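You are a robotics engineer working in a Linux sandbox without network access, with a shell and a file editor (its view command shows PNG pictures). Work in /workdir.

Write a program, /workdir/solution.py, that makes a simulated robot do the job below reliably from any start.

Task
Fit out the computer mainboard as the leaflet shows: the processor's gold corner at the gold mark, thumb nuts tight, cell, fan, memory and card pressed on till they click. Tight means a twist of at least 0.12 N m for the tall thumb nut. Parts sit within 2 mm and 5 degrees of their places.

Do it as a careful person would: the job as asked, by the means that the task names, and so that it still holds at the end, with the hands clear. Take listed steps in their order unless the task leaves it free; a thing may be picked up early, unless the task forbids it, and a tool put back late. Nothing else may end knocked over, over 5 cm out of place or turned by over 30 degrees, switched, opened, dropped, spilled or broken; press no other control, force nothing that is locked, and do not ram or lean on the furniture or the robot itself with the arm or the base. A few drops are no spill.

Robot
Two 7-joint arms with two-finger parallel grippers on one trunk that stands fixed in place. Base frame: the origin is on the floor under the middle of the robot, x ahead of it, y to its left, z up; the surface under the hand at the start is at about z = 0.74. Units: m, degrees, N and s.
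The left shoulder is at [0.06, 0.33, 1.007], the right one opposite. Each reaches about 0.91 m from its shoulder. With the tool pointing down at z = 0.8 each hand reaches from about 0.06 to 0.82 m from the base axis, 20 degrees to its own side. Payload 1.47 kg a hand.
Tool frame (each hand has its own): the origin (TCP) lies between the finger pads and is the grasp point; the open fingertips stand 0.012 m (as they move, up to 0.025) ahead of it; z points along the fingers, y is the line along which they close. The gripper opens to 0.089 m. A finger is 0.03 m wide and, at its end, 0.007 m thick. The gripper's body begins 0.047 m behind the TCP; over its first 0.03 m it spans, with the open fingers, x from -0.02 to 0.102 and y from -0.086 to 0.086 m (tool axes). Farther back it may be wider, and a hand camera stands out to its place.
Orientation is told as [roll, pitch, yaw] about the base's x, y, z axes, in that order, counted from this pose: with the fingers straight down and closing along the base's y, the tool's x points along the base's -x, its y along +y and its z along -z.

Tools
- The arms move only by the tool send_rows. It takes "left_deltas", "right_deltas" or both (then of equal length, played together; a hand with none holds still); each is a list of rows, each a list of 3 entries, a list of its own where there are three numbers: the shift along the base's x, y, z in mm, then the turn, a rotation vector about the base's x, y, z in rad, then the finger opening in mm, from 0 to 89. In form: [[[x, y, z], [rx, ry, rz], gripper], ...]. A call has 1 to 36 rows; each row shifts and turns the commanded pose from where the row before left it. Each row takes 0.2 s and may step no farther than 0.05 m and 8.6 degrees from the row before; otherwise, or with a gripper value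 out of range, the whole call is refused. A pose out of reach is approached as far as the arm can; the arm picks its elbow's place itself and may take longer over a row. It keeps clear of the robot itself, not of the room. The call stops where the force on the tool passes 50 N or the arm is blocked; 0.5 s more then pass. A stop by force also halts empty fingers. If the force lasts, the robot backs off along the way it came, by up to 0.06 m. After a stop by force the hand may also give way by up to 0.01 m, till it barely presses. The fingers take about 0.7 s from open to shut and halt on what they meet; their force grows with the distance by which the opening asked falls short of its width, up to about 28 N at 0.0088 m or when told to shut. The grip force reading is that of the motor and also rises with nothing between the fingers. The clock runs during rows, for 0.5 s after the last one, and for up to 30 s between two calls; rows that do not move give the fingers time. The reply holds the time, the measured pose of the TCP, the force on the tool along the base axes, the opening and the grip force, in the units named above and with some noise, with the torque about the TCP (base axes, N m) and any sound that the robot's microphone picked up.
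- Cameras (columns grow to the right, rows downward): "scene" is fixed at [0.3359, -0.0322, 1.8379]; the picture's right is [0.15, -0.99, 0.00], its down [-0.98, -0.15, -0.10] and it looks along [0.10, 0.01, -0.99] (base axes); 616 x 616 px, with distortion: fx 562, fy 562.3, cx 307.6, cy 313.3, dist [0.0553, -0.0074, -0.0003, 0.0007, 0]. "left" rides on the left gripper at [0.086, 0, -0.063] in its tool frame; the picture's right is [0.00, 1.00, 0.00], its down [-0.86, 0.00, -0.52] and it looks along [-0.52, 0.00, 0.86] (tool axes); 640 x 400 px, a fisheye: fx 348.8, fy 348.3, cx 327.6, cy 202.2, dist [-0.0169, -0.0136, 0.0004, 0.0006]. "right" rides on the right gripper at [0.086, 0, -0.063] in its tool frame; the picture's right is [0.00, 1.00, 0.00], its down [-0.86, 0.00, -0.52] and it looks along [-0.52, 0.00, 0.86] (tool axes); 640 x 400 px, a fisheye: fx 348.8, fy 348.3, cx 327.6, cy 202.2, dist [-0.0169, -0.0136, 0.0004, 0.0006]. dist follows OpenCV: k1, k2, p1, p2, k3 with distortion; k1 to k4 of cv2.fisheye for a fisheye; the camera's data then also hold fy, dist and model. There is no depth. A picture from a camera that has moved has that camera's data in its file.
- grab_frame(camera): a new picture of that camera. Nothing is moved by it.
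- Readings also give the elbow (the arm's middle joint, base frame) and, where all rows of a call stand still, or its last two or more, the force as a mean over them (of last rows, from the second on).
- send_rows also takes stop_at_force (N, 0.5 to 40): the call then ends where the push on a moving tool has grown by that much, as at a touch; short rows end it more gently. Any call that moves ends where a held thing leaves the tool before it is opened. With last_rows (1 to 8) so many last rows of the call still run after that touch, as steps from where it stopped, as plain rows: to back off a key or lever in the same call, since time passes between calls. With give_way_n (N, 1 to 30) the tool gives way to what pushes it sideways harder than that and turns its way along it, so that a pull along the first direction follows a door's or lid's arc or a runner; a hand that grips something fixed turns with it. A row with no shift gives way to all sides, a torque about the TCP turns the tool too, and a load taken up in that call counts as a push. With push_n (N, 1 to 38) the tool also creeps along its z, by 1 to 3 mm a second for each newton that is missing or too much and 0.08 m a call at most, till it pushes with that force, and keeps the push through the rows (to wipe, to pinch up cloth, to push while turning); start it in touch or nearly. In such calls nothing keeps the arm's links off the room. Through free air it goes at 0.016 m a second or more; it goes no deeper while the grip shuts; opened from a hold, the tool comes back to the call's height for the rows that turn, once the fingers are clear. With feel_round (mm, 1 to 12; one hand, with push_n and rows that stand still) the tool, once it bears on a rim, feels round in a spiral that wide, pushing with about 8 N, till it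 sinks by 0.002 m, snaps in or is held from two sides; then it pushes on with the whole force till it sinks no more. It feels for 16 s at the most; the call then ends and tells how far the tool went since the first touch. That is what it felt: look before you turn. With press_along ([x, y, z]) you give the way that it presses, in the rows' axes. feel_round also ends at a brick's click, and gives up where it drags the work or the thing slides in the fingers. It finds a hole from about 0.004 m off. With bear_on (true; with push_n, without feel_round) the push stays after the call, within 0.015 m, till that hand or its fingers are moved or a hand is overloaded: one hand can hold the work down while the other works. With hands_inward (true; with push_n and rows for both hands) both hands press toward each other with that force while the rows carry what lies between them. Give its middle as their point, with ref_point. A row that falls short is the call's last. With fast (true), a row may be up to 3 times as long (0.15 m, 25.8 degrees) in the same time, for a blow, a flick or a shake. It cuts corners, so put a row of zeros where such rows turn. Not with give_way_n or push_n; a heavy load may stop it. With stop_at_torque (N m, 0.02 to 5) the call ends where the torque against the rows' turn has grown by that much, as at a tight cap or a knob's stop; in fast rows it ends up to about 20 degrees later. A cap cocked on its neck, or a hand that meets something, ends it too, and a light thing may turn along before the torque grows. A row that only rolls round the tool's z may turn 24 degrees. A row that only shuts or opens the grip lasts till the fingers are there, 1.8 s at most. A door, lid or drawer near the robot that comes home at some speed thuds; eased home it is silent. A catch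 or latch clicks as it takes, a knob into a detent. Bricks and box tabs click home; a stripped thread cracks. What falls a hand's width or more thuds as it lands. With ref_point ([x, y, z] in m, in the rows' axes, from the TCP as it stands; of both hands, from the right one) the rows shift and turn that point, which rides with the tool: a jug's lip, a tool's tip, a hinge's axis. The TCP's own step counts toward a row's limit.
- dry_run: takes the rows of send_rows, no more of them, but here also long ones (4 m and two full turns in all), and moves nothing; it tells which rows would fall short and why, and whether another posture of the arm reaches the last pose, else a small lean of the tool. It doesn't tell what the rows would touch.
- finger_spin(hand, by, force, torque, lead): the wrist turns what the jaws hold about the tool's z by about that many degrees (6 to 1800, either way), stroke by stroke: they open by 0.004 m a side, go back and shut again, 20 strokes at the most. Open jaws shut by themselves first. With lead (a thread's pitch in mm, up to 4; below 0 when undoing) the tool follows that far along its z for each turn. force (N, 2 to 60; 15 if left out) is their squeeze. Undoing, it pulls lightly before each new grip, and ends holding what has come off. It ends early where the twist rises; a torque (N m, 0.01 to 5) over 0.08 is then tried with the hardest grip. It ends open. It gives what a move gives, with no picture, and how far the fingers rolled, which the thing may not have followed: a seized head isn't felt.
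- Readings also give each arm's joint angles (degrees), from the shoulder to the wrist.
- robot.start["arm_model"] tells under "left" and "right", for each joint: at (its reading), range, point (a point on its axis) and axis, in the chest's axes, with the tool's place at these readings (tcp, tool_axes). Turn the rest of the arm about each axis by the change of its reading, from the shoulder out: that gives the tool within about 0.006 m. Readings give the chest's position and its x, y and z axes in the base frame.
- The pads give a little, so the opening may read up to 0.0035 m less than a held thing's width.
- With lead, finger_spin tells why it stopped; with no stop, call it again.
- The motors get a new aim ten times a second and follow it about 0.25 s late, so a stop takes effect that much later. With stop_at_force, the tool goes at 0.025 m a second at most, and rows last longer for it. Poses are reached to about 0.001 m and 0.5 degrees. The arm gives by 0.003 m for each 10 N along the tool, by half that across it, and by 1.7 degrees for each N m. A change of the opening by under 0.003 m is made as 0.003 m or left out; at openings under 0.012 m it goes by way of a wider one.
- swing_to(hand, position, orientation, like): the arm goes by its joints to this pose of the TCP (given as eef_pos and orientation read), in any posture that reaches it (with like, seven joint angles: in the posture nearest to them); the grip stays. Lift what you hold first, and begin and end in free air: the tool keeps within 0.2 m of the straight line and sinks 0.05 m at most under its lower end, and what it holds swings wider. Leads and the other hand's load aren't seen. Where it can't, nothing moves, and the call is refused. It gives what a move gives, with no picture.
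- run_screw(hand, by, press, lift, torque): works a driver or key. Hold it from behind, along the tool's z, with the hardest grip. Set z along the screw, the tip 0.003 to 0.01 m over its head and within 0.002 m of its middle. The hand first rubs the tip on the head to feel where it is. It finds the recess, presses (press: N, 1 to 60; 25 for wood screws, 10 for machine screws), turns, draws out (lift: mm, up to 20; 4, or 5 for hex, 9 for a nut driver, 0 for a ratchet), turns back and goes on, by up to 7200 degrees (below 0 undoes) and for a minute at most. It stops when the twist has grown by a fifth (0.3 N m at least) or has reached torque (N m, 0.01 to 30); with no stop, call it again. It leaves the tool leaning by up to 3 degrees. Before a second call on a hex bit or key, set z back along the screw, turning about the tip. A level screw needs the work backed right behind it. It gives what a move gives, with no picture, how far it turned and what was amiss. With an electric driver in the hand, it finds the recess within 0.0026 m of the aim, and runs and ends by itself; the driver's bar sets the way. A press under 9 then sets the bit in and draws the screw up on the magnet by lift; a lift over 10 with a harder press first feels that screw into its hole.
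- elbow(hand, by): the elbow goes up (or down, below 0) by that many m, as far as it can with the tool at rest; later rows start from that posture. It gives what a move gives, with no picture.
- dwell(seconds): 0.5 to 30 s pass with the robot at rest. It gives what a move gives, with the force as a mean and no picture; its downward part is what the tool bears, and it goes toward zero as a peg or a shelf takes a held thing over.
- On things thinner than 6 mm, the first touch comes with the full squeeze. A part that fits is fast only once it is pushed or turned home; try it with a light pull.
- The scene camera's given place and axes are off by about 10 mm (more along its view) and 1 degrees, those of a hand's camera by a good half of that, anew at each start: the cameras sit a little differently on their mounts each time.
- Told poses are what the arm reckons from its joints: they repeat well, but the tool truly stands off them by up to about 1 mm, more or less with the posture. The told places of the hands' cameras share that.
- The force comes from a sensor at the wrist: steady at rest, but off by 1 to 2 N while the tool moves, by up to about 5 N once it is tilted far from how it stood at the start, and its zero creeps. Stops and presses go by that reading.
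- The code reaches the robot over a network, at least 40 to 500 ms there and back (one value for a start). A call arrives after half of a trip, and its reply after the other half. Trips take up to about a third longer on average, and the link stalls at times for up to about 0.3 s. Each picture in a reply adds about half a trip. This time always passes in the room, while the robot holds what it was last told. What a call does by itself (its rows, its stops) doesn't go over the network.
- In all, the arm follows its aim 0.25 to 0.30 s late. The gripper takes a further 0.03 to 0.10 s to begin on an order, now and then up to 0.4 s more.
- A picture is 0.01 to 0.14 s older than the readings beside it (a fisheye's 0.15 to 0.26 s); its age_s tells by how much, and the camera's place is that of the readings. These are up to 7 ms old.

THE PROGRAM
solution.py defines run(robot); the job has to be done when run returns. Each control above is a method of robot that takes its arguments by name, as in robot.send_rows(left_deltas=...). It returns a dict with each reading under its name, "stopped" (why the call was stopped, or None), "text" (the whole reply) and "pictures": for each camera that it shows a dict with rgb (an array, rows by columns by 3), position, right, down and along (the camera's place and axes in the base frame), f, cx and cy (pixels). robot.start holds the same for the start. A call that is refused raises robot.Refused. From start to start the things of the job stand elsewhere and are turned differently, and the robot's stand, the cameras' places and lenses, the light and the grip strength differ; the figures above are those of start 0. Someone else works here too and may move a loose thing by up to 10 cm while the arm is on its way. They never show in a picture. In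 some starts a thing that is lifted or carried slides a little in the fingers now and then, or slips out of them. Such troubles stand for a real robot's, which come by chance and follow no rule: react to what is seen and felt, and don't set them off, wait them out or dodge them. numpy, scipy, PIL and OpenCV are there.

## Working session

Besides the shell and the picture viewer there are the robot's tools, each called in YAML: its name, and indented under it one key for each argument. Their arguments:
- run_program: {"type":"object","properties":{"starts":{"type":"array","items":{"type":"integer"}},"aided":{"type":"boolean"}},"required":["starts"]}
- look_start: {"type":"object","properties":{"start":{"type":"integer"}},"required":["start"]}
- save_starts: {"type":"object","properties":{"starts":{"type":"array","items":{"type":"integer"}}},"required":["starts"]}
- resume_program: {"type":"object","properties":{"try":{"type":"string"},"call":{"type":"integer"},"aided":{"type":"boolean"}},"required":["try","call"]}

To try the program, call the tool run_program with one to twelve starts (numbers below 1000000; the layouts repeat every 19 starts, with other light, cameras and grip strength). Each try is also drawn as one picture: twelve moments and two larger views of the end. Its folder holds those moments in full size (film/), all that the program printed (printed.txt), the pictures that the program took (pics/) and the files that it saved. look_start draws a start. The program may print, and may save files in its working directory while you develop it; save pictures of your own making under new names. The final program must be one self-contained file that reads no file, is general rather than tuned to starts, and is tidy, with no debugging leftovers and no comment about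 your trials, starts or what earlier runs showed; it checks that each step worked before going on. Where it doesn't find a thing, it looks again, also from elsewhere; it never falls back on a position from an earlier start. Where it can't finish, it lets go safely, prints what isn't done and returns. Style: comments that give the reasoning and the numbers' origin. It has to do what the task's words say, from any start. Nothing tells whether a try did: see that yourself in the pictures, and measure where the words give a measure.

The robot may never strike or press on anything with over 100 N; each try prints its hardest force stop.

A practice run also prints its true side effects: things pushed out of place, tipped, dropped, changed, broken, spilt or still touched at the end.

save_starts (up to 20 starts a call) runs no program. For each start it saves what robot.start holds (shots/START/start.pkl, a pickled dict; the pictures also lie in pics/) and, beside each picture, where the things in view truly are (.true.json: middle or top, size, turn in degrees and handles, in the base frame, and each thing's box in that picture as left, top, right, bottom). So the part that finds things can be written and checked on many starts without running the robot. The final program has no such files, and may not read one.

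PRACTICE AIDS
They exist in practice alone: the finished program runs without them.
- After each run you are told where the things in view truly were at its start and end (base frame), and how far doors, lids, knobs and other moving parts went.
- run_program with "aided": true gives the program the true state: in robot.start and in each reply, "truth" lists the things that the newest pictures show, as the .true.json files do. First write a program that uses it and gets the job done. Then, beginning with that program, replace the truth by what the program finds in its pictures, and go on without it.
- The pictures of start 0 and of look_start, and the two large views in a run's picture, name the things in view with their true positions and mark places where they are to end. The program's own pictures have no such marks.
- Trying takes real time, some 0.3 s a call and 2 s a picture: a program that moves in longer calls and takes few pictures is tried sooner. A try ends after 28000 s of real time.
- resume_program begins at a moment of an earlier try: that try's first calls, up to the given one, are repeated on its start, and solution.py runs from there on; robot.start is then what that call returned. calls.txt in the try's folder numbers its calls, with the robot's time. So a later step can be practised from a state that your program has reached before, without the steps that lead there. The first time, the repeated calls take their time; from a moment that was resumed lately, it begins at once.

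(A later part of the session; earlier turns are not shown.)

```bash
cd /workdir; cat src/30_models.py src/40_arm.py
```

```text
# ---------------------------------------------------------------------------
# The things, as measured in calibrated close-ups
# ---------------------------------------------------------------------------

TABLE_Z = 740.0
TRAY = 16.4  # from the table to the board's green top, whose middle is the board's origin
SOCKET = np.array([-18.0, 32.0])
STUDS = [SOCKET + (x, y) for y in (37.5, -37.5) for x in (37.5, -37.5)]
STUD_TOP = 26.0
HOLDER = np.array([-58.0, -42.0])
MEMORY_SLOTS = (54.0, 73.0)
CARD_SLOT = -78.0


def board_shape():
    shape = Shape(box(-106, 106, -106, 106, -TRAY, 0), box(-95, -78, -12, 85, 0, 27), box(83, 94, -31, 23, 0, 12),
                  box(-20, 14, -52, -28, 0, 8), box(-72, -64, 6, 59, 0, 7), box(-47, 9, 79, 87, 0, 5),
                  box(-71, 25, -82, -74, 0, 7), *(box(x - 3.6, x + 3.6, -50, 95, 0, 6.2) for x in MEMORY_SLOTS),
                  *(box(x - 2.5, x + 2.5, y - 2.5, y + 2.5, 0, STUD_TOP) for x, y in STUDS))
    shape.prism(square(0, 0, 94.8), -1.6, 0, GREEN, 6)
    shape.patch([(-49.2, 0.8), (-37.5, 0.8), (-49.2, 12.5)], 0, GOLD, 1.5)
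    shape.patch(square(*SOCKET, 17.7), 3.1, GOLD, 2.5).patch(square(*SOCKET, 5.5), 3.1, -GOLD)
    shape.prism(circle(*HOLDER, 12.1), 0, 2.9, -GREEN).patch(rect(-63.2, -52.8, -44.2, -39.8), 1, LIGHT, 1.5)
    for x, y in [(-68, 10 + 9 * k) for k in range(6)] + [(36, -60), (44, -68), (36, -76)]:
        shape.patch(circle(x, y, 3.15, 12), 6.5, LIGHT)
    for chip in square(62, -77, 7), rect(74, 81, -80, -72), rect(22, 32, -44, -36), square(-79.5, -55.5, 4.5):
        shape.prism(chip, 0, 0.8, -GREEN)
    shape.patch(rect(83.3, 93.6, -30.5, 22.5), 11.8, LIGHT, 3)
    for x in MEMORY_SLOTS:
        shape.patch(rect(x - 3.75, x + 3.75, 90.7, 95.1), 9.6, LIGHT, 1.5)
    shape.patch(rect(-70.7, -66.4, -81.8, -74.2), 9.6, LIGHT, 1.5)
    shape.prism(rect(-66.4, 24.9, -81.7, -74.3), 0, 6.7, BLUE, 4).prism(rect(-20.2, 14.1, -51.7, -28.3), 0, 8, BLUE, 3)
    return shape


BOARD = board_shape()


# Each part has its origin in the middle of its foot, and the board's axes when it is fitted.


def processor_shape():
    shape = Shape(box(-18.75, 18.75, -18.75, 18.75, 0, 1.3), box(-15, 15, -15, 15, 0, 4.4))
    shape.prism(square(0, 0, 18.75), 0, 1.3, GREEN).patch(square(0, 0, 15.1), 4.4, LIGHT)
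    shape.patch([(-14, -14), (-6, -14), (-14, -6)], 4.4, GOLD, 1)
    return shape.patch([(-18.8, -18.8), (-9, -18.8), (-18.8, -9)], 1.3, GOLD, 1.5)


def cell_shape():
    return Shape(*disc(10, 0, 3.2)).patch(circle(0, 0, 10.1), 3.2, ANY)


def spacer_shape():
    shape = Shape(*disc(6, 0, 12))
    return shape.patch(circle(0, 0, 6.05, 16), 12, ANY).patch(circle(0, 0, 2.7, 16), 12, DARK).prism(circle(0, 0, 6, 16), 0, 12, ANY, 3)


def sink_shape():
    shape = Shape(box(-28, 28, -28, 28, 0, 33.6)).prism(rect(-27.6, 27.6, -28, 28), 6.3, 33.6, ANY, 4)
    for x in (-13.75, 0, 13.75):  # three of the 21 fins, to tell which way they run
        shape.patch(rect(x - 0.7, x + 0.7, -14, 14), 33.6, LIGHT, 4)
    corner = Shape(box(31, 44, 31, 44, 4.6, 6.3), box(26, 35, 26, 35, 4.6, 6.3), box(20.3, 23.7, 20.3, 23.7, 33, 39))
    corner.patch(circle(37.5, 37.5, 2.95, 12), 6.3, ANY).patch(circle(37.5, 37.5, 7, 16), 6.3, ANY)
    corner.prism(circle(22, 22, 1.7, 8), 33.6, 37.5, RED, 1.2)
    for quarter in range(4):
        shape.add(corner, turn(z=90 * quarter))
    return shape


def fan_shape():
    outline = [p[:2] for k in range(4) for p in apply(turn(z=90 * k), [(27.9, 24, 0), (26.7, 26.7, 0), (24, 27.9, 0)])]
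    shape = Shape(box(-28, 28, -28, 28, 0, 15)).prism(outline, 0, 15, DARK, 3).patch(circle(0, 0, 8.1), 14.1, BLUE)
    for x, y in square(0, 0, 22):
        shape.patch(circle(x, y, 2.3, 8), 15, DARK)
    return shape


def nut_shape():
    shape = Shape(*disc(4.9, 0, 33), *disc(8.85, 33, 45))
    return shape.prism(circle(0, 0, 4.9, 16), 0, 33, ANY).prism(circle(0, 0, 8.85), 33, 45, ANY)


def stick_shape():
    shape = Shape(box(-3.4, 3.4, -63.5, 63.5, 7.7, 33.5), box(-0.7, 0.7, -66.5, 66.5, 0, 12))
    shape.prism(rect(-3.4, 3.4, -63.5, 51.6), 7.7, 33.3, RED, 4).prism(rect(-3.5, 3.5, 51.6, 63.6), 7.7, 33.5, LIGHT, 1.5)
    label = Shape().patch(rect(-30.7, 30.7, 13.4, 28.1), 3.4, -RED, 3)
    return shape.add(label, turn(z=90) @ turn(x=90)).add(label, turn(z=-90) @ turn(x=90))


def card_shape():
    """Drawn as it lies on its back, with the gold edge on y = 0, and then stood up."""
    bodies = box(-9.6, 26.2, -48.2, -20.3, 0, 8.5), box(-55.7, -37.9, -39.2, -22.1, 0, 13.1), box(-57.3, -55.8, -62, -10, -1.3, 15.4)
    flat = Shape(box(-56, 42.1, -52.4, -10, -0.8, 0.8), box(-42.1, 42.1, -10, 0, -0.8, 0.8), *bodies)
    flat.prism([(-56, -52.4), (42.1, -52.4), (42.1, 0), (-42.1, 0), (-42.1, -10), (-56, -10)], -0.8, 0.8, BLUE, 3)
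    flat.prism(rect(-9.6, 26.2, -48.2, -20.3), 0.8, 8.5, -BLUE, 3).prism(rect(-29.7, -18.1, -26, -16.4), 0.8, 2.4, -BLUE)
    flat.patch(rect(-55.7, -37.9, -39.2, -22.1), 13.1, LIGHT).patch(rect(-57.3, -55.8, -62, -10), 15.4, LIGHT, 3)
    flat.add(Shape().patch(rect(-57.3, -55.8, 10, 62), 1.3, LIGHT, 3), turn(x=180))
    flat.prism(rect(-27.4, 40.8, -4, -1.1), -0.9, 0.9, GOLD, 3)
    return Shape().add(flat, turn(x=-90))

MAT = unit(DARK - GOLD)  # darker and greyer than the table


def peg_mat_shape():
    shape = Shape(box(-100, 100, -105, 105, 0, 4), box(43, 67, -80, -56, 4, 11), box(-36, -24, -74, -62, 4, 11))
    shape.prism(rect(-100, 100, -105, 105), 0, 4, MAT, 8)
    for x, (y, top) in itertools.product((-72, -24, 24, 72), ((0, 12), (68, 17))):
        shape.add(Shape(box(-2, 2, -2, 2, 4, top)).prism(circle(0, 0, 2, 8), 4, top, DARK, 1.5), shift(x, y))
    return shape


def clip_mat_shape():
    """It looks the same from both ends, so its clips are put at both."""
    clips = [box(x - 5, x + 5, -15, 15, 4, 12) for x in (-74, -31, 31, 74)]
    return Shape(box(-95, 95, -80, 80, 0, 4), *clips).prism(rect(-95, 95, -80, 80), 0, 4, MAT, 8)


# The leaflet is an A3 sheet that leans back by 30 degrees. Its origin is the middle of its
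# foot, its x runs up the sheet, and the box takes in the stand behind it.
LEAFLET_LEAN = turn(y=-60)


def leaflet_shape():
    shape = Shape(box(0, 300, -211, 211, -130, 0))
    for a, b, outward in [((0, 210), (0, -210), (-1, 0)), ((0, 210), (150, 210), (0, 1)), ((0, -210), (150, -210), (0, -1))]:
        shape.edge([*a, 0], [*b, 0], [*outward, 0], UP, np.zeros(3), unit(LIGHT - GOLD), 10)
    return shape




# ---------------------------------------------------------------------------
# The arms
# ---------------------------------------------------------------------------

FINGERS_DOWN = np.diag([-1.0, 1.0, -1.0, 1.0])
# The stated place of a hand camera; its axes are the picture's right, down and along.
STATED_MOUNT = shift(86.3, 0, -63) @ turn(y=-31.15) @ turn(z=90)
WIDE_OPEN = 88.0


def hand(yaw, lean=0.0):
    """Tool axes with the fingers down and the camera towards this bearing. A lean turns the
    tool about the line along which it closes, and raises the camera's side."""
    return turn(z=yaw + 180) @ FINGERS_DOWN @ turn(y=lean)


# Out of the other arm's way, and higher than anything on the table.
PARKING = {'left': shift(330, 380, 980) @ hand(0), 'right': shift(330, -320, 980) @ hand(0)}


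class Chain:
    """An arm's kinematics, for many postures at once."""

    def __init__(self, start, name):
        model = start['arm_model'][name]
        chest = shift(*np.multiply(start['chest position'], 1000))
        chest[:3, :3] = np.transpose(start['chest axes'])
        self.zero, self.range = np.array(model['at']), np.array(model['range'])
        self.points = apply(chest, np.multiply(model['point'], 1000))
        self.axes = unit(model['axis'] @ chest[:3, :3].T)
        tool = shift(*np.multiply(model['tcp'], 1000))
        tool[:3, :3] = Rotation.from_matrix(np.transpose(model['tool_axes'])).as_matrix()
        self.tool = chest @ tool
        self.shoulder = self.points[1]

    def forward(self, joints):
        """The tool's poses, and the joints' points and axes."""
        turns = np.radians(joints - self.zero)[..., None] * self.axes
        turns = Rotation.from_rotvec(turns.reshape(-1, 3)).as_matrix().reshape(-1, 7, 3, 3)
        links = np.tile(np.eye(4), (len(joints), 7, 1, 1))
        links[..., :3, :3] = turns
        links[..., :3, 3] = self.points - np.einsum('njab,jb->nja', turns, self.points)
        for j in range(1, 7):
            links[:, j] = links[:, j - 1] @ links[:, j]
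        points = np.einsum('njab,jb->nja', links[..., :3, :3], self.points) + links[..., :3, 3]
        return links[:, 6] @ self.tool, points, np.einsum('njab,jb->nja', links[..., :3, :3], self.axes)

    def solve(self, poses):
        """Joint angles for these poses, with the elbow straight above the line from shoulder to
        wrist, where it is clear of the room. NaN where a pose is out of reach."""
        poses = np.asarray(poses).reshape(-1, 4, 4)
        out = poses[:, :3, 3] - 250 * poses[:, :3, 2] - self.shoulder
        joints = np.tile([0.0, 20, 0, 90, 0, 70, 0], (len(poses), 1))
        joints[:, 0] = np.degrees(np.arctan2(out[:, 1], out[:, 0])) * self.axes[0, 2]
        moving = [0, 1, 3, 4, 5]
        for _ in range(25):
            # The last joint only rolls the tool, so first the TCP and the tool's z are met.
            tools, points, axes = self.forward(joints)
            miss = np.c_[poses[:, :3, 3] - tools[:, :3, 3], 300 * (poses[:, :3, 2] - tools[:, :3, 2])]
            if np.abs(miss).max() < 0.05:
                break
            slopes = np.concatenate([np.cross(axes, tools[:, None, :3, 3] - points),
                                     300 * np.cross(axes, tools[:, None, :3, 2])], -1)[:, moving]
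            change = np.linalg.solve(slopes @ slopes.transpose(0, 2, 1) + 100 * np.eye(5), slopes @ miss[..., None])[..., 0]
            joints[:, moving] += np.degrees(change / np.maximum(1, np.abs(change).max(1, keepdims=True) / 0.4))
        x, wanted = tools[:, :3, 0], poses[:, :3, 0]
        joints[:, 6] = np.degrees(np.arctan2(np.sum(np.cross(x, wanted) * axes[:, 6], 1), np.sum(x * wanted, 1)))
        inside = ((joints > self.range[:, 0] + 4) & (joints < self.range[:, 1] - 4)).all(1)
        joints[~inside | (norm(miss, axis=1) > 0.5)] = np.nan
        return joints


class Camera:
    def __init__(self):
        self.mount = STATED_MOUNT
        self.balance = np.ones(3, np.float32)


class Setback(Exception):
    """A step has gone wrong, but may be tried anew."""


class Slipped(Setback):
    def __init__(self, thing):
        super().__init__(f'the {thing.kind.name} has slipped out of the fingers')
        self.thing = thing


class Arm:
    """One arm with its hand camera, its latest readings and what it holds."""

    def __init__(self, robot, name):
        self.robot, self.name = robot, name
        self.chain, self.camera = Chain(robot.start, name), Camera()
        self.parking = PARKING[name]
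        self.too_high = 0.0  # by so much its heights read too high
        self.load = self.grip = None  # the held thing, in the tool's frame, and how it is held
        self.clicks = 0
        self.read(robot.start)
        self.aim = self.pose  # the commanded pose, from which the rows count
        self.jaws = min(self.opening, WIDE_OPEN)  # the commanded opening

    def read(self, reply, pushed=False):
        def reading(key):
            return np.array(reply[f'{self.name}_{key}'], float)

        self.pose = shift(*1000 * reading('eef_pos') - self.too_high * UP)
        self.pose[:3, :3] = Rotation.from_euler('xyz', reading('orientation'), degrees=True).as_matrix()
        self.pose = self.pose @ FINGERS_DOWN
        self.opening, self.joints = 1000 * reading('opening'), reading('joint angles')
        self.force, self.torque = reading('ft_force'), reading('wrist_torque')
        self.clicks += bool(re.search('heard:.*(snap|click)', reply.get('text', '')))
        # A stop or a push moves the commanded pose, too.
        if reply.get('stopped') or pushed:
            self.aim = self.pose
        # The pads give by 3.5 mm at the most, and empty jaws shut farther.
        if self.load and self.opening < self.grip.width - 4.5:
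            thing, self.load = self.held, None
            raise Slipped(thing)
        return reply

    def count_heights_from(self, too_high):
        self.too_high += too_high
        self.pose, self.aim = shift(z=-too_high) @ self.pose, shift(z=-too_high) @ self.aim

    @property
    def held(self):
        return Thing(self.load.kind, self.pose @ self.load.pose, self.load.rest)

    @property
    def solids(self):
        return solids(self.pose, gripper(self.opening))

    def solids_at(self, tools):
        """The hand and its load at these poses."""
        if not self.load:
            return solids(tools, gripper(max(self.jaws, self.opening), min(self.jaws, self.opening)))
        return np.concatenate([solids(tools, gripper(self.opening)),
                               solids(tools @ self.load.pose, self.load.kind.shape.boxes)], -3)

    def look(self):
        picture = self.robot.grab_frame(camera=self.name)['pictures'][self.name]
        # The camera's axes are told to more digits than the tool's angles.
        axes = np.transpose([picture[key] for key in ('right', 'down', 'along')])
        tool = self.pose.copy()
        tool[:3, :3] = Rotation.from_matrix(axes).as_matrix() @ STATED_MOUNT[:3, :3].T
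        return View(picture, tool, self.opening, self.camera)

    def reaches(self, poses):
        return np.isfinite(self.chain.solve(poses)[:, 0])

    def raised(self, pose, z):
        """This pose at least so high, and drawn in or out as far as the arm's reach then demands."""
        inward = unit((self.chain.shoulder - place_of(pose)) * [1, 1, 0])
        poses = [shift(*(by * inward + max(0, z - pose[2, 3]) * UP)) @ pose for by in (0, 10, 25, 50, 90, -30, -70, -120)]
        return poses[self.reaches(poses).argmax()]

    def rows(self, start, end, pace=40.0):
        """The rows of a straight move, with this many mm in each."""
        travel, rotation = place_of(end) - place_of(start), turn_between(start, end)
        count = int(np.ceil(max(norm(travel) / pace, np.degrees(norm(rotation)) / 8, 1e-3)))
        return [[(travel / count).tolist(), (rotation / count).tolist(), self.jaws]] * count

    def still(self, count=1):
        return [[[0, 0, 0], [0, 0, 0], self.jaws]] * count

    def send(self, rows, **options):
        """Plays the rows, and tells whether one of the stops in the options has ended them."""
        for first in range(0, len(rows), 36):
            for travel, rotation, _ in rows[first:first + 36]:
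                self.aim = shift(*place_of(self.aim) + travel) @ turn(*np.degrees(rotation)) @ shift(*-place_of(self.aim)) @ self.aim
            reply = self.read(self.robot.send_rows(**{f'{self.name}_deltas': rows[first:first + 36]}, **options), 'push_n' in options)
            if reply['stopped']:
                if not options:
                    raise Setback(f'the {self.name} arm was stopped: {reply["stopped"]}')
                return True
        return False

    def move(self, *way, pace=40.0, **options):
        """Goes through these poses."""
        rows = [row for a, b in zip((self.aim, *way), way) for row in self.rows(a, b, pace)]
        return self.send(rows + self.still(2), **options)

    def steer(self, pose, pace=40.0, **options):
        """Goes on to this pose from the measured one. Friction leaves the arm about 0.6 mm behind
        its aim, so this is more exact than move, as long as the arm keeps its direction."""
        return self.send(self.rows(self.pose, pose, pace) + self.still(2), **options)

    def orbit(self, centre, angle, rise, count, **options):
        """Turns about the vertical through the centre, in so many rows."""
        about = shift(*place_of(centre))
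        way = [about @ shift(z=rise * part) @ turn(z=angle * part) @ inv(about) @ self.aim for part in np.linspace(0, 1, count + 1)]
        rows = [[(place_of(b) - place_of(a)).tolist(), [0, 0, np.radians(angle / count)], self.jaws] for a, b in zip(way, way[1:])]
        return self.send(rows + self.still(), **options)

    def swing(self, pose):
        angles = Rotation.from_matrix((pose @ FINGERS_DOWN)[:3, :3]).as_euler('xyz', degrees=True)
        reply = self.robot.swing_to(hand=self.name, position=((place_of(pose) + self.too_high * UP) / 1000).tolist(),
                                    orientation=angles.tolist(), like=self.chain.solve(pose)[0].tolist())
        self.aim = pose
        if self.read(reply)['stopped']:
            raise Setback(f'the {self.name} arm was stopped: {reply["stopped"]}')

    def set_jaws(self, opening):
        self.jaws = float(np.clip(opening, 0, WIDE_OPEN))
        self.send(self.still(3))

    def take_hold(self, thing, grip):
        """Shuts the jaws on the thing, and tells whether they found its width."""
        self.set_jaws(grip.shut)
        if not -3.5 < self.opening - grip.width < 2:
            return False
        # The jaws centre the thing and square it up; a shift and a turn in their own plane remain.
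        miss = inv(self.pose) @ thing.pose @ grip.pose
        miss = shift(miss[0, 3], 0, miss[2, 3]) @ turn(y=np.degrees(np.arctan2(miss[0, 2], miss[2, 2])))
        self.load, self.grip = Thing(thing.kind, miss @ inv(grip.pose), thing.rest), grip
        return True

    def release(self, opening):
        self.load = None
        self.set_jaws(opening)

    def press(self):
        """Pushes down till something clicks, or with 36 N, and tells whether it did."""
        clicks, unloaded = self.clicks, self.force
        outward = unit((place_of(self.pose) - self.chain.shoulder) * [1, 1, 0])
        for _ in range(25):
            force = self.force - unloaded
            if self.clicks > clicks or force[2] > 36:
                break
            # The joints give so that a push downward also pushes outward, which would jam the
            # part. So the aim gives way to the side force, and a fifth of each step goes inward.
            down = 3.0 if force[2] > 3 else 1.5
            travel = 0.2 * force * [1, 1, 0] - down * (UP + 0.2 * outward * (force[2] > 2))
            self.send([[(travel / 2).tolist(), [0, 0, 0], self.jaws]] * 2 + self.still())
        self.move(self.pose, pace=4)
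        return self.clicks > clicks
```

```bash
cd /workdir; cat src/45_calibrate.py src/50_search.py src/60_grips.py
```

```text
# ---------------------------------------------------------------------------
# Finding the board, and calibrating the hand cameras on it
# ---------------------------------------------------------------------------

LOOKING_DOWN = 31.0  # the lean at which a hand camera looks straight down


def overhead(x, y, z, yaw=0.0):
    """The tool's pose that has the camera here, looking straight down."""
    axes = hand(yaw, LOOKING_DOWN)
    return shift(*(np.array([x, y, z]) - place_of(axes @ STATED_MOUNT))) @ axes


def board_in(view):
    """The board's pose as this picture alone tells it, or None. It is the largest green thing."""
    grid = lattice(250, 950, -450, 550, 3)
    colours, shown = view.plan(at_height(grid, TABLE_Z + TRAY))
    green = shown & (colours @ GREEN > 0.06 * (colours.mean(-1) + 20))
    green = cv2.morphologyEx(green.astype(np.uint8), cv2.MORPH_CLOSE, np.ones((7, 7), np.uint8))
    count, labels, sizes, _ = cv2.connectedComponentsWithStats(green)
    if count < 2:
        return None
    middle, _, angle = cv2.minAreaRect(grid[labels == 1 + sizes[1:, 4].argmax()].astype(np.float32))
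    fits = [refine(BOARD, [view], shift(*middle, TABLE_Z + TRAY) @ turn(z=angle + 90 * quarter), [8, 8, 15, 1, 1, 4],
                   (12, 8, 5, 3, 2)) for quarter in range(4)]
    pose, agreement = max(fits, key=lambda fit: fit[1])
    return pose if agreement > 0.45 else None


def board_near(view, pose, radius):
    """The board's pose in a picture whose camera may be off by this radius, or None."""
    offsets = lattice(-radius, radius, -radius, radius, 2).reshape(-1, 2)
    best = offsets[np.argsort(-sweep(BOARD, view, pose, offsets, 2.5))[[0, 4, 12]]]
    fits = [refine(BOARD, [view], shift(*offset) @ pose, [4, 4, 8, 1, 1, 2], (10, 6, 4, 3, 2)) for offset in best]
    pose, agreement = max(fits, key=lambda fit: fit[1])
    return pose if agreement > 0.45 else None


def hand_and_eye(sightings, board):
    """The mount and the board's level pose that explain these pairs of a tool pose and the
    board's pose in the camera's frame."""
    corners = at_height(np.array(square(0, 0, 80), float), 0.0)

    def misses(x):
        mount, pose = STATED_MOUNT @ step(x[:6]), board @ step([*x[6:9], 0, 0, x[9]])
        return np.concatenate([(apply(tool @ mount @ seen, corners) - apply(pose, corners)).ravel()
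                               for tool, seen in sightings] + [x[:3] / 8, x[3:6] / 0.8])

    x = least_squares(misses, np.zeros(10), loss='soft_l1').x
    return STATED_MOUNT @ step(x[:6]), board @ step([*x[6:9], 0, 0, x[9]])


def polish(camera, views, board):
    """Fits the camera's mount and the board's place on the table to the edges in all these pictures."""
    mount = camera.mount

    def level(x):
        return board @ step([*x[6:9], 0, 0, x[9]])

    sightings = [(view, BOARD, lambda x, tool=view.tool: inv(tool @ mount @ step(x[:6])) @ level(x)) for view in views]
    x, counts = adjust(sightings, [3, 3, 3, 0.5, 0.5, 0.5, 3, 3, 0, 1], (6, 4, 3, 2))
    camera.mount = mount @ step(x[:6])
    return level(x), share(counts)


def levelled(board):
    """The board's pose, put flat on the table."""
    return shift(*board[:2, 3], TABLE_Z + TRAY) @ turn(z=yaw_of(board))


def colour_balance(views, board):
    """The gains that make the rim of the board's steel tray the slightly bluish grey that it is."""
    rim = [place for along in range(-90, 91, 6) for side in (-102, 102) for place in ((along, side), (side, along))]
    rim = apply(board, at_height(np.array(rim, float), -9.0))
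    colour = np.median(np.concatenate([view.colours(rim) for view in views]), 0)
    return np.float32(colour.mean() / colour * [0.98, 0.99, 1.03])


def bare_spots(views, board):
    """Places on the table before the board, those with the plainest surroundings first."""
    grid = at_height(lattice(-260, -100, -140, 140, 2) + board[:2, 3], TABLE_Z)
    clutter = np.inf
    for view in views:
        colours, shown = view.plan(grid)
        edges = norm(cv2.morphologyEx(colours, cv2.MORPH_GRADIENT, np.ones((3, 3))), axis=-1)
        edges = np.where(shown, edges, 1000).astype(np.float32)
        clutter = np.minimum(clutter, cv2.dilate(edges, np.ones((33, 33)), borderValue=1000))
    return grid[::8, ::8].reshape(-1, 3)[np.argsort(clutter[::8, ::8].ravel())]


# ---------------------------------------------------------------------------
# Finding things
# ---------------------------------------------------------------------------


class Rest:
    """A way for a thing to lie. The pose counts from the support under the thing's middle, and
    it may be turned by any of the yaws. A thing that can be propped up tilts by about the wobble."""

    def __init__(self, pose=np.eye(4), yaws=(0, 360), wobble=0.3):
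        self.pose, self.yaws, self.wobble = pose, yaws, wobble


ROUND = (0, 1)


class Kind:
    """What one sort of thing looks like. It is sought where its hue (weights and least value)
    or, without one, any edge shows densely within the window (mm). The slack (mm) sets how
    finely. A turn by the symmetry about its z leaves it as it was; round things get 15 degrees.
    A small, plain outline fits clutter rather well, so a greater share of it has to match."""

    def __init__(self, name, shape, rests, symmetry, slack, window, hue=None, density=0.1, share=0.35):
        self.name, self.shape, self.rests, self.slack, self.share = name, shape, rests, slack, share
        self.symmetry, self.window, self.hue, self.density = symmetry, window, hue, density
        self.turns = np.array([turn(z=angle) for angle in range(0, 360, symmetry)])
        corners = np.concatenate(shape.boxes)
        self.middle = (corners.min(0) + corners.max(0)) / 2
        edges = apply(rests[0].pose, shape.pieces[:, 0])
        self.radius, self.height = max(norm(edges[:, :2], axis=1)), np.median(edges[:, 2])

    def aligned(self, pose, like):
        """Of the poses that look the same as this one, the nearest to the other."""
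        between = pose[:3, :3].T @ like[:3, :3]
        angle = np.degrees(np.arctan2(between[1, 0] - between[0, 1], between[0, 0] + between[1, 1]))
        return pose @ turn(z=angle if self.symmetry <= 15 else self.symmetry * round(angle / self.symmetry))


class Thing:
    def __init__(self, kind, pose, rest=None, counts=(0, 0)):
        self.kind, self.pose, self.rest = kind, pose, rest or kind.rests[0]
        visible, matching = counts
        self.share, self.evidence = matching / max(visible, 1), matching - BY_CHANCE * visible

    @property
    def middle(self):
        return apply(self.pose, self.kind.middle)

    @property
    def solids(self):
        return solids(self.pose, self.kind.shape.boxes)

    def overlaps(self, others):
        return bool(others) and gaps(self.solids, np.concatenate([other.solids for other in others]), 0).min() < -2.5


BY_CHANCE = 0.33  # the share of a wrong outline that may meet edges all the same
NUT_LYING = shift(z=7.5) @ turn(y=83.6) @ shift(z=-22.5)  # on its tip and the rim of its knob
CARD_FACE_UP = shift(0, 31, 1.5) @ turn(x=90)
CARD_FACE_DOWN = shift(0, -31, 10.7) @ turn(y=4.8) @ turn(x=-90)  # on its bracket and its cooler

MAINBOARD = Kind('mainboard', BOARD, [Rest(shift(z=TRAY))], 360, 5, 60, (GREEN, 0.1))
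LEAFLET = Kind('leaflet', leaflet_shape(), [Rest(LEAFLET_LEAN, (-15, 15))], 360, 5, 30)
PEG_MAT = Kind('peg mat', peg_mat_shape(), [Rest()], 360, 8, 60, (-GOLD, -0.08), 0.4)
CLIP_MAT = Kind('clip mat', clip_mat_shape(), [Rest(yaws=(0, 180))], 180, 8, 60, (-GOLD, -0.08), 0.4)
MATS = PEG_MAT, CLIP_MAT
PROCESSOR = Kind('processor', processor_shape(), [Rest()], 360, 2.5, 45, (GREEN, 0.12))
CELL = Kind('cell', cell_shape(), [Rest(yaws=ROUND)], 15, 1.5, 24, density=0.2, share=0.55)
SPACER = Kind('spacer', spacer_shape(), [Rest(yaws=ROUND)], 15, 1.3, 12, density=0.3, share=0.66)
SINK = Kind('heat sink', sink_shape(), [Rest(yaws=(0, 180))], 180, 3, 50, density=0.45)
NUT = Kind('thumb nut', nut_shape(), [Rest(NUT_LYING, wobble=6), Rest(yaws=ROUND, wobble=2)], 15, 2.3, 18, density=0.3)
FAN = Kind('fan', fan_shape(), [Rest(yaws=(0, 90))], 90, 3, 25, (BLUE, 0.25))
STICK = Kind('memory stick', stick_shape(), [Rest(wobble=3)], 360, 3, 25, (RED, 0.5))
CARD = Kind('card', card_shape(), [Rest(CARD_FACE_UP, wobble=5), Rest(CARD_FACE_DOWN, wobble=5)], 360, 3.5, 35, (BLUE, 0.25))


SIDEWAYS = 240  # farther to the side of a camera, things are too small and too much hidden


def promising(kind, view, centre, radius, z):
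    """The places round the centre where this picture may show the middle of such a thing."""
    pitch, eye = 1.5 * kind.slack, view.pose[:2, 3]
    if norm(centre - eye) > radius + SIDEWAYS:
        return np.zeros((0, 2))
    low = np.maximum(centre - radius, eye - SIDEWAYS) - kind.window
    high = np.minimum(centre + radius, eye + SIDEWAYS) + kind.window
    grid = lattice(low[0], high[0], low[1], high[1], pitch)
    colours, shown = view.plan(at_height(grid, z + kind.height))
    level = colours.mean(-1) + 20
    if kind.hue is None:
        cue = norm(cv2.morphologyEx(colours, cv2.MORPH_GRADIENT, np.ones((3, 3))), axis=-1) > 0.2 * level
    else:
        cue = colours @ kind.hue[0] > kind.hue[1] * level
    cue &= cv2.erode(np.uint8(shown), np.ones((3, 3))) > 0
    window = int(kind.window / pitch) | 1
    dense = cv2.blur(np.float32(cue), (window, window)) > kind.density
    return grid[(dense | (radius < 15)) & shown & (norm(grid - centre, axis=-1) <= radius) & (norm(grid - eye, axis=-1) <= SIDEWAYS)]


def guesses(kind, view, places, floor):
    """Rough poses of such a thing at some of these places, each with its score."""
    tiles = np.floor(places / np.clip(1.8 * kind.radius, 15, 100))
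    for tile in np.unique(tiles, axis=0):
        here = places[(tiles == tile).all(1)]
        middle = here.mean(0)
        support = shift(*middle, floor(middle))
        for rest in kind.rests:
            for yaw in np.arange(*rest.yaws, np.degrees(1.7 * kind.slack / kind.radius)):
                pose = support @ turn(z=yaw) @ rest.pose
                scores = sweep(kind.shape, view, pose, here - middle, kind.slack)
                yield scores.max(), Thing(kind, shift(*(here[scores.argmax()] - middle)) @ pose, rest)


def fitted_to(views, guess, floor):
    """The thing whose edges fit these pictures best, near the guess, or None."""
    kind, rest = guess.kind, guess.rest
    pose = guess.pose @ inv(rest.pose)
    foot = place_of(pose)
    eyes = sorted((v for v in views if v.shows(apply(inv(v.pose), foot), fingers=False)),
                  key=lambda view: norm(place_of(view.pose) - foot))[:3]
    if not eyes:
        return None
    # The guess slides along the line of sight onto the support that is really under it.
    sight = foot - place_of(eyes[0].pose)
    pose = shift(*sight * (floor(foot) - foot[2]) / sight[2]) @ pose
    lift = 0.6 + 0.4 * rest.wobble
    pose, _ = refine(kind.shape, eyes, pose @ rest.pose, [8, 8, lift, rest.wobble, rest.wobble, 10],
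                     (int(4 + 2 * kind.slack), 5, 3, 2))
    visible, matching = np.sum([matches(view, kind.shape, inv(view.pose) @ pose) for view in eyes], 0)
    # A few edges match anywhere, so at least two thirds of one whole outline are asked for.
    visible = max(visible, 0.67 * len(kind.shape.seen_from(apply(inv(pose), place_of(eyes[0].pose)))))
    return Thing(kind, pose, rest, (visible, matching)) if matching > BY_CHANCE * visible else None


def search(kind, views, floor, known, centre, radius):
    """The best match of this kind round the centre, clear of the known things, or None."""
    taken = [thing for thing in known if thing.kind not in MATS or kind in MATS]
    views = [view.without(taken) for view in views]
    rough = []
    for view in views:
        rough += guesses(kind, view, promising(kind, view, centre[:2], radius, floor(centre)), floor)
    tried = []
    for _, guess in sorted(rough, key=lambda scored: -scored[0])[:200]:
        if len(tried) < 10 and not any(alike(guess, other) for other in tried) and not guess.overlaps(taken):
            tried.append(guess)

    def best(candidates):
        fits = (fitted_to(views, guess, floor) for guess in candidates)
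        return max((fit for fit in fits if fit and not fit.overlaps(taken)), key=lambda fit: fit.evidence, default=None)

    # A fit can catch on a highlight or a shadow, so it is begun again from all round.
    found = best(tried)
    if found:
        nudges = 0.8 * kind.slack * circle(0, 0, 1, 6)
        found = best([found] + [Thing(kind, shift(*nudge) @ found.pose, found.rest) for nudge in nudges]) or found
    return found if found and found.share > kind.share else None


def alike(a, b):
    return a.rest is b.rest and norm(a.middle - b.middle) < 3 * a.kind.slack and apart(a.pose, b.pose)[1] < 20




# ---------------------------------------------------------------------------
# Ways to hold the parts
# ---------------------------------------------------------------------------


def gripper(opening, width=None):
    """The hand as boxes in the tool's frame, for all openings between these two."""
    width = opening if width is None else width
    tip, inner, outer = max(tip_z(opening), tip_z(width)), width / 2, opening / 2
    finger = [box(-16, 16, inner, outer + 7, tip - 6, tip), box(-16, 16, inner, outer + 14, tip - 48, tip - 6),
              box(-20, 20, inner, outer + 45, -65, -25)]
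    body = [box(-20, 20, -52, 52, -65, -47), box(-38, 38, -52, 52, -130, -65), box(30, 106, -22, 22, -130, -47),
            box(-45, 45, -45, 45, -290, -130)]
    return finger + [opposite(b) for b in finger] + body


# What a grip is good for: fitting the part, offering it to the other hand, or only shifting it.
FIT, OFFER, SHIFT = range(3)


class Grip:
    """The tool's pose in a part's frame. The jaws come in open by the play beyond the part's
    width. With feel, the fingertips go down till they touch, as there is little to take."""

    def __init__(self, pose, width, play, use, cost, feel):
        self.pose, self.width, self.play, self.use, self.cost, self.feel = pose, width, play, use, cost, feel
        self.open, self.release = width + play, width + min(play, 7)
        self.shut = max(width - 10, 0)  # 8.8 mm short of the width gives the full force


def pinches(frame, yaws, leans, width, rise, play=12, use=FIT, cost=0.0, feel=False):
    """Grips from above the frame, with the lowest corner of the pads at the height of its origin.
    Leaning lengthens the arm's reach, but the pads then overlap the part, which rises above their
    corner, only in a wedge. That wedge's centre is put over the origin."""
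    for yaw, lean in itertools.product(yaws, leans):
        ahead = np.clip(rise / 3 / np.tan(np.radians(lean + 1e-3)), 4, 15)
        pose = frame @ turn(z=yaw) @ shift(x=-ahead) @ hand(0, lean) @ shift(15, 0, -tip_z(width))
        yield Grip(pose, width, play, use, cost + lean / 6, feel)


LEANS = 0, 8, 16, 24, 32, 40
ALONG_X, ALONG_Y, ALL_ROUND = (0, 180), (90, 270), (0, 90, 180, 270)
NUT_SIDE, CARD_FACE, CARD_BACK = turn(y=-90), turn(x=-90), turn(x=90)
GRIPS = {
    # By its lid, with the fingertips on the green rim, so that they stay clear of the socket.
    PROCESSOR: [*pinches(shift(z=1.7), ALL_ROUND, LEANS[:3], 30.2, 2.7, play=4, feel=True)],
    CELL: [*pinches(shift(z=0.5), [0], LEANS[:2], 20, 2.7)],
    SPACER: [*pinches(shift(z=5), [0], LEANS, 12, 7), *pinches(shift(z=8), [0], LEANS[:2], 12, 4, play=6, cost=4)],
    SINK: [*pinches(shift(z=16), (0, 90), LEANS[:4], 55.5, 17, play=14)],
    # The knob is taken above the heat sink's pins. A lying nut is taken by its shaft, or failing
    # that by its knob or end to end, to be laid down at a better place.
    NUT: [*pinches(shift(z=35.5), [0], LEANS[:4], 17.7, 9.5, play=8.5),
          *pinches(shift(z=10) @ NUT_SIDE @ shift(z=-3.8), ALONG_X, LEANS, 9.8, 8.7, 16, OFFER, feel=True),
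          *pinches(shift(z=16) @ NUT_SIDE @ shift(z=-3.8), ALONG_X, LEANS, 9.8, 8.7, 12, OFFER, 1, feel=True),
          *pinches(shift(z=39) @ NUT_SIDE @ shift(z=-4), ALONG_X, LEANS, 17.7, 12, 12, SHIFT),
          *pinches(shift(z=22.5) @ NUT_SIDE @ shift(z=-2.5), ALONG_Y, LEANS, 45, 7, 14, SHIFT)],
    FAN: [*pinches(shift(z=3), [0], LEANS[:4], 55.8, 12, play=16)],
    # Only the thin ends of the fingers fit between two sticks on the board.
    STICK: [*pinches(shift(z=25), ALONG_Y, LEANS[:4], 6.8, 8.5, play=14),
            *pinches(shift(z=28), ALONG_Y, LEANS[:4], 6.8, 5.5, play=14, cost=0.5)],
    # The card is fitted by its cooler and picked up by its port or, face down, by its edges.
    CARD: [*pinches(shift(8.3, 3.85, 35), ALONG_X, LEANS[:3], 9.3, 13, play=16),
           *pinches(shift(-47.6, 2.8, 30.6) @ CARD_FACE, ALONG_Y, LEANS[:4], 19.4, 11, 12, OFFER),
           *pinches(shift(-39, 4, 30.6) @ CARD_FACE, ALONG_X, LEANS[:1], 17.1, 9, 12, OFFER, 2),
           *pinches(shift(8.3, 3, 34.2) @ CARD_FACE, ALONG_X, LEANS[:4], 27.9, 5.5, 12, SHIFT),
           *pinches(shift(8.3, 3.2, 34.2) @ CARD_FACE, ALONG_Y, LEANS[:4], 35.8, 5.3, 10, SHIFT),
           *pinches(shift(-38, 4.5, 26.2) @ CARD_BACK, ALONG_X, LEANS[:1], 52.4, 5, 14, OFFER)],
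}
# The shut fingers, set on top of the cell.
FINGERTIPS = [*pinches(shift(z=3.2), [0], LEANS[:3], 0, 0.1, play=0)]
```

```bash
cd /workdir; cat src/70_plan.py
```

```text
# ---------------------------------------------------------------------------
# What is where, and how a part gets to its place
# ---------------------------------------------------------------------------

HOVER = 45.0  # from this high over a grip, the camera sees the part past the fingertips


class Scene:
    def __init__(self):
        self.board = None
        self.things = []  # all that lies about
        self.mounted = []  # the kind of each fitted part, and its pose on the board

    def fitted(self):
        return [Thing(kind, self.board @ place) for kind, place in self.mounted]

    def known(self, but=None):
        if self.board is None:
            return []
        return [Thing(MAINBOARD, self.board), *self.fitted(), *(thing for thing in self.things if thing is not but)]

    def loose(self, kind):
        return [thing for thing in self.things if thing.kind is kind]

    def solids(self, but=None):
        table = solids(shift(z=TABLE_Z), [box(-2000, 2000, -2000, 2000, -1000, 0)])
        return np.concatenate([table, *(thing.solids for thing in self.known(but))])

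    def floor(self, place):
        """The height of the table, mat or pedestal at this place. Pegs and clips carry nothing."""
        z = TABLE_Z
        for mat in (thing for thing in self.things if thing.kind in MATS):
            x, y, _ = apply(inv(mat.pose), [*place[:2], TABLE_Z])
            for low, high in mat.kind.shape.boxes:
                if min((high - low)[:2]) > 11 and low[0] - 2 < x < high[0] + 2 and low[1] - 2 < y < high[1] + 2:
                    z = max(z, TABLE_Z + high[2])
        return z


def effort(arm, tools, boxes, obstacles):
    """How awkward each of these tool poses is for work from above; infinite where impossible."""
    cost = np.full(len(tools), np.inf)
    upright = np.flatnonzero((tools[:, 2, 2] < -0.65) & (np.abs(tools[:, 2, 1]) < 0.25))
    if not len(upright):
        return cost
    tools = tools[upright]
    # The arm also has to come in from above, and to have some reach left for corrections.
    above = tools.copy()
    above[:, :3, 3] += 6 * unit((tools[:, :3, 3] - arm.chain.shoulder) * [1, 1, 0]) + HOVER * UP
    joints = arm.chain.solve([tools, above]).reshape(2, -1, 7)
    stretched = np.maximum(40 - joints[..., 3].min(0), 0) / 15
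    wound_up = np.maximum(np.abs(joints[0, :, 6]) - 100, 0) / 50
    room = gaps(solids(tools, boxes), obstacles, 4).min(1)
    tight = np.sum((4 - room) ** 2, 1) / 4
    # The wrist keeps clear of the other arm, and of whatever may stand beside the table.
    wrists = tools[:, :2, 3] - 250 * tools[:, :2, 2]
    barred = (room.min(1) < 0) | (np.abs(wrists[:, 1]) > np.maximum(np.abs(tools[:, 1, 3]), 350) + 20)
    for name, parking in PARKING.items():
        barred |= (name != arm.name) & (norm(wrists - parking[:2, 3], axis=1) < 220)
    cost[upright] = np.where(barred | np.isnan(stretched), np.inf, stretched + wound_up + tight + 15 * np.abs(tools[:, 2, 1]))
    return cost


def choices(arms, kind, poses, grips, obstacles, releasing=False):
    """For each arm and grip that can do it, the least effort to hold a part at one of these
    poses, and that pose, turned by whichever of the part's symmetries suits."""
    poses = (np.array(poses)[:, None] @ kind.turns).reshape(-1, 4, 4)
    best = {}
    for arm, grip in itertools.product(arms, grips):
        cost = effort(arm, poses @ grip.pose, gripper(grip.release if releasing else grip.open, grip.width), obstacles)
        if np.isfinite(cost.min()):
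            best[arm, grip] = cost.min() + grip.cost, poses[cost.argmin()]
    return best


def meeting(giver, offer, taker, hold, kind, obstacles):
    """The effort of the easiest hand-over, and the part's pose at it as the giver's grip and as
    the taker's counts it. The tools lean equally to both sides, each towards its own arm."""
    holds = kind.turns @ hold.pose
    between = gaps(solids(holds, gripper(hold.open, hold.width)), solids(offer.pose, gripper(offer.open, offer.width)), 10)
    room = between.min((1, 2))
    best = np.inf, None, None
    if room.max() < 2:
        return best
    own, other = offer.pose[:3, 2], holds[:, :3, 2]
    down, across = unit(own + other), unit(own - other) * (1 if giver.name == 'right' else -1)
    upright = np.tile(np.eye(4), (len(holds), 1, 1))
    upright[:, :3, :3] = np.stack([np.cross(across, -down), across, -down], 1)
    upright[:, :3, 3] = -np.einsum('nij,nj->ni', upright[:, :3, :3], (holds[:, :3, 3] + place_of(offer.pose)) / 2)
    # Before the board's near edge both arms reach well, and nothing would fall on the board.
    for extra, (x, z, yaw) in enumerate(itertools.product((420, 470), (850, 900), (0, 25, -25))):
        poses = shift(x, 0, z) @ turn(z=yaw) @ upright
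        cost = np.where(room < 2, np.inf, (10 - room) / 4 + extra / 10)
        for arm, tools, grip in (giver, poses @ offer.pose, offer), (taker, poses @ holds, hold):
            joints = arm.chain.solve([tools, tools @ shift(z=-80)]).reshape(2, -1, 7)
            cost += np.nan_to_num(np.maximum(np.abs(joints[..., 6]).max(0) - 100, 0) / 50, nan=np.inf)
            cost[gaps(solids(tools, gripper(grip.open)), obstacles).min((1, 2)) < 20] = np.inf
        if cost.min() < best[0]:
            best = cost.min(), poses[cost.argmin()], poses[cost.argmin()] @ kind.turns[cost.argmin()]
        if best[0] < (10 - room.max()) / 4 + 1:
            break
    return best


class Plan:
    """A part is taken at the start by an arm with a grip, perhaps handed over, and put down at
    the goal: its place on the board if the plan is final, else a better place on the table."""

    def __init__(self, cost, arm, grip, start, goal, handover=None, final=True):
        self.cost, self.arm, self.grip, self.start, self.goal = cost, arm, grip, start, goal
        self.handover, self.final = handover, final


def direct_plan(kind, takes, puts, obstacles):
    """The easiest plan that joins one of the ways to take a part to one of those to fit it."""
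    best = Plan(np.inf, *[None] * 4)
    for (arm, grip), (cost, start) in sorted(takes.items(), key=lambda item: item[1][0]):
        for (other, hold), (more, goal) in sorted(puts.items(), key=lambda item: item[1][0]):
            if cost + more >= best.cost:
                break
            if other is arm and hold is grip:
                best = Plan(cost + more, arm, grip, start, goal)
            elif other is not arm and grip.use == OFFER:
                passing, given, taken = meeting(arm, grip, other, hold, kind, obstacles)
                if cost + more + passing < best.cost:
                    best = Plan(cost + more + passing, arm, grip, start, goal, (other, hold, given, taken))
    return best


def free_spots(scene, but):
    """Places on the table within easy reach of both arms, those with the most room first."""
    spots = at_height(lattice(340, 560, -240, 240, 20).reshape(-1, 2), TABLE_Z)
    probes = solids([shift(*spot) for spot in spots], [box(-1, 1, -1, 1, 1, 3)])
    room = gaps(probes, scene.solids(but)[1:], 90).min((1, 2))
    return spots[np.argsort(norm(spots[:, :2] - (440, 0), axis=1) / 20 - room)]


def resting_place(scene, arm):
    """A pose in which the arm can lay down what it holds: as it lay before, or else on its foot."""
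    kind, spot = arm.load.kind, shift(*free_spots(scene, None)[0])
    for rest in [rest.pose for rest in kind.rests] + [np.eye(4)]:
        poses = np.array([spot @ turn(z=yaw) @ rest @ turned for yaw in range(0, 360, 30) for turned in kind.turns])
        cost = effort(arm, shift(z=3) @ poses @ inv(arm.load.pose), gripper(arm.grip.open, arm.grip.width), scene.solids())
        if np.isfinite(cost.min()):
            break
    return poses[cost.argmin()]


DETOUR = 8.0  # the effort that putting a part down and taking it anew is worth


def plan_for(scene, arms, thing, places):
    """The easiest plan to get this part to one of these places on the board, or None."""
    kind, obstacles = thing.kind, scene.solids(but=thing)
    grips = GRIPS[kind]
    takes = choices(arms, kind, [thing.pose], grips, obstacles)
    puts = choices(arms, kind, scene.board @ places, [grip for grip in grips if grip.use == FIT], obstacles, True)
    best = direct_plan(kind, takes, puts, obstacles)
    if kind is not STICK:  # it wouldn't stand on the table
        spot = shift(*free_spots(scene, thing)[0])
        for (arm, grip), (cost, start) in sorted(takes.items(), key=lambda item: item[1][0])[:3]:
            if cost + DETOUR >= best.cost:
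                break
            # The part keeps the side up that it has.
            lying = spot @ thing.rest.pose @ inv(thing.pose) @ start
            for yaw in range(0, 360, 45):
                goal = spot @ turn(z=yaw) @ inv(spot) @ lying
                down = effort(arm, np.array([shift(z=0.5) @ goal @ grip.pose]), gripper(grip.open, grip.width), obstacles)[0]
                if cost + down + DETOUR < best.cost:
                    onward = direct_plan(kind, choices(arms, kind, [goal], grips, obstacles), puts, obstacles)
                    if cost + down + onward.cost + DETOUR < best.cost:
                        best = Plan(cost + down + onward.cost + DETOUR, arm, grip, start, goal, final=False)
    return best if np.isfinite(best.cost) else None
```

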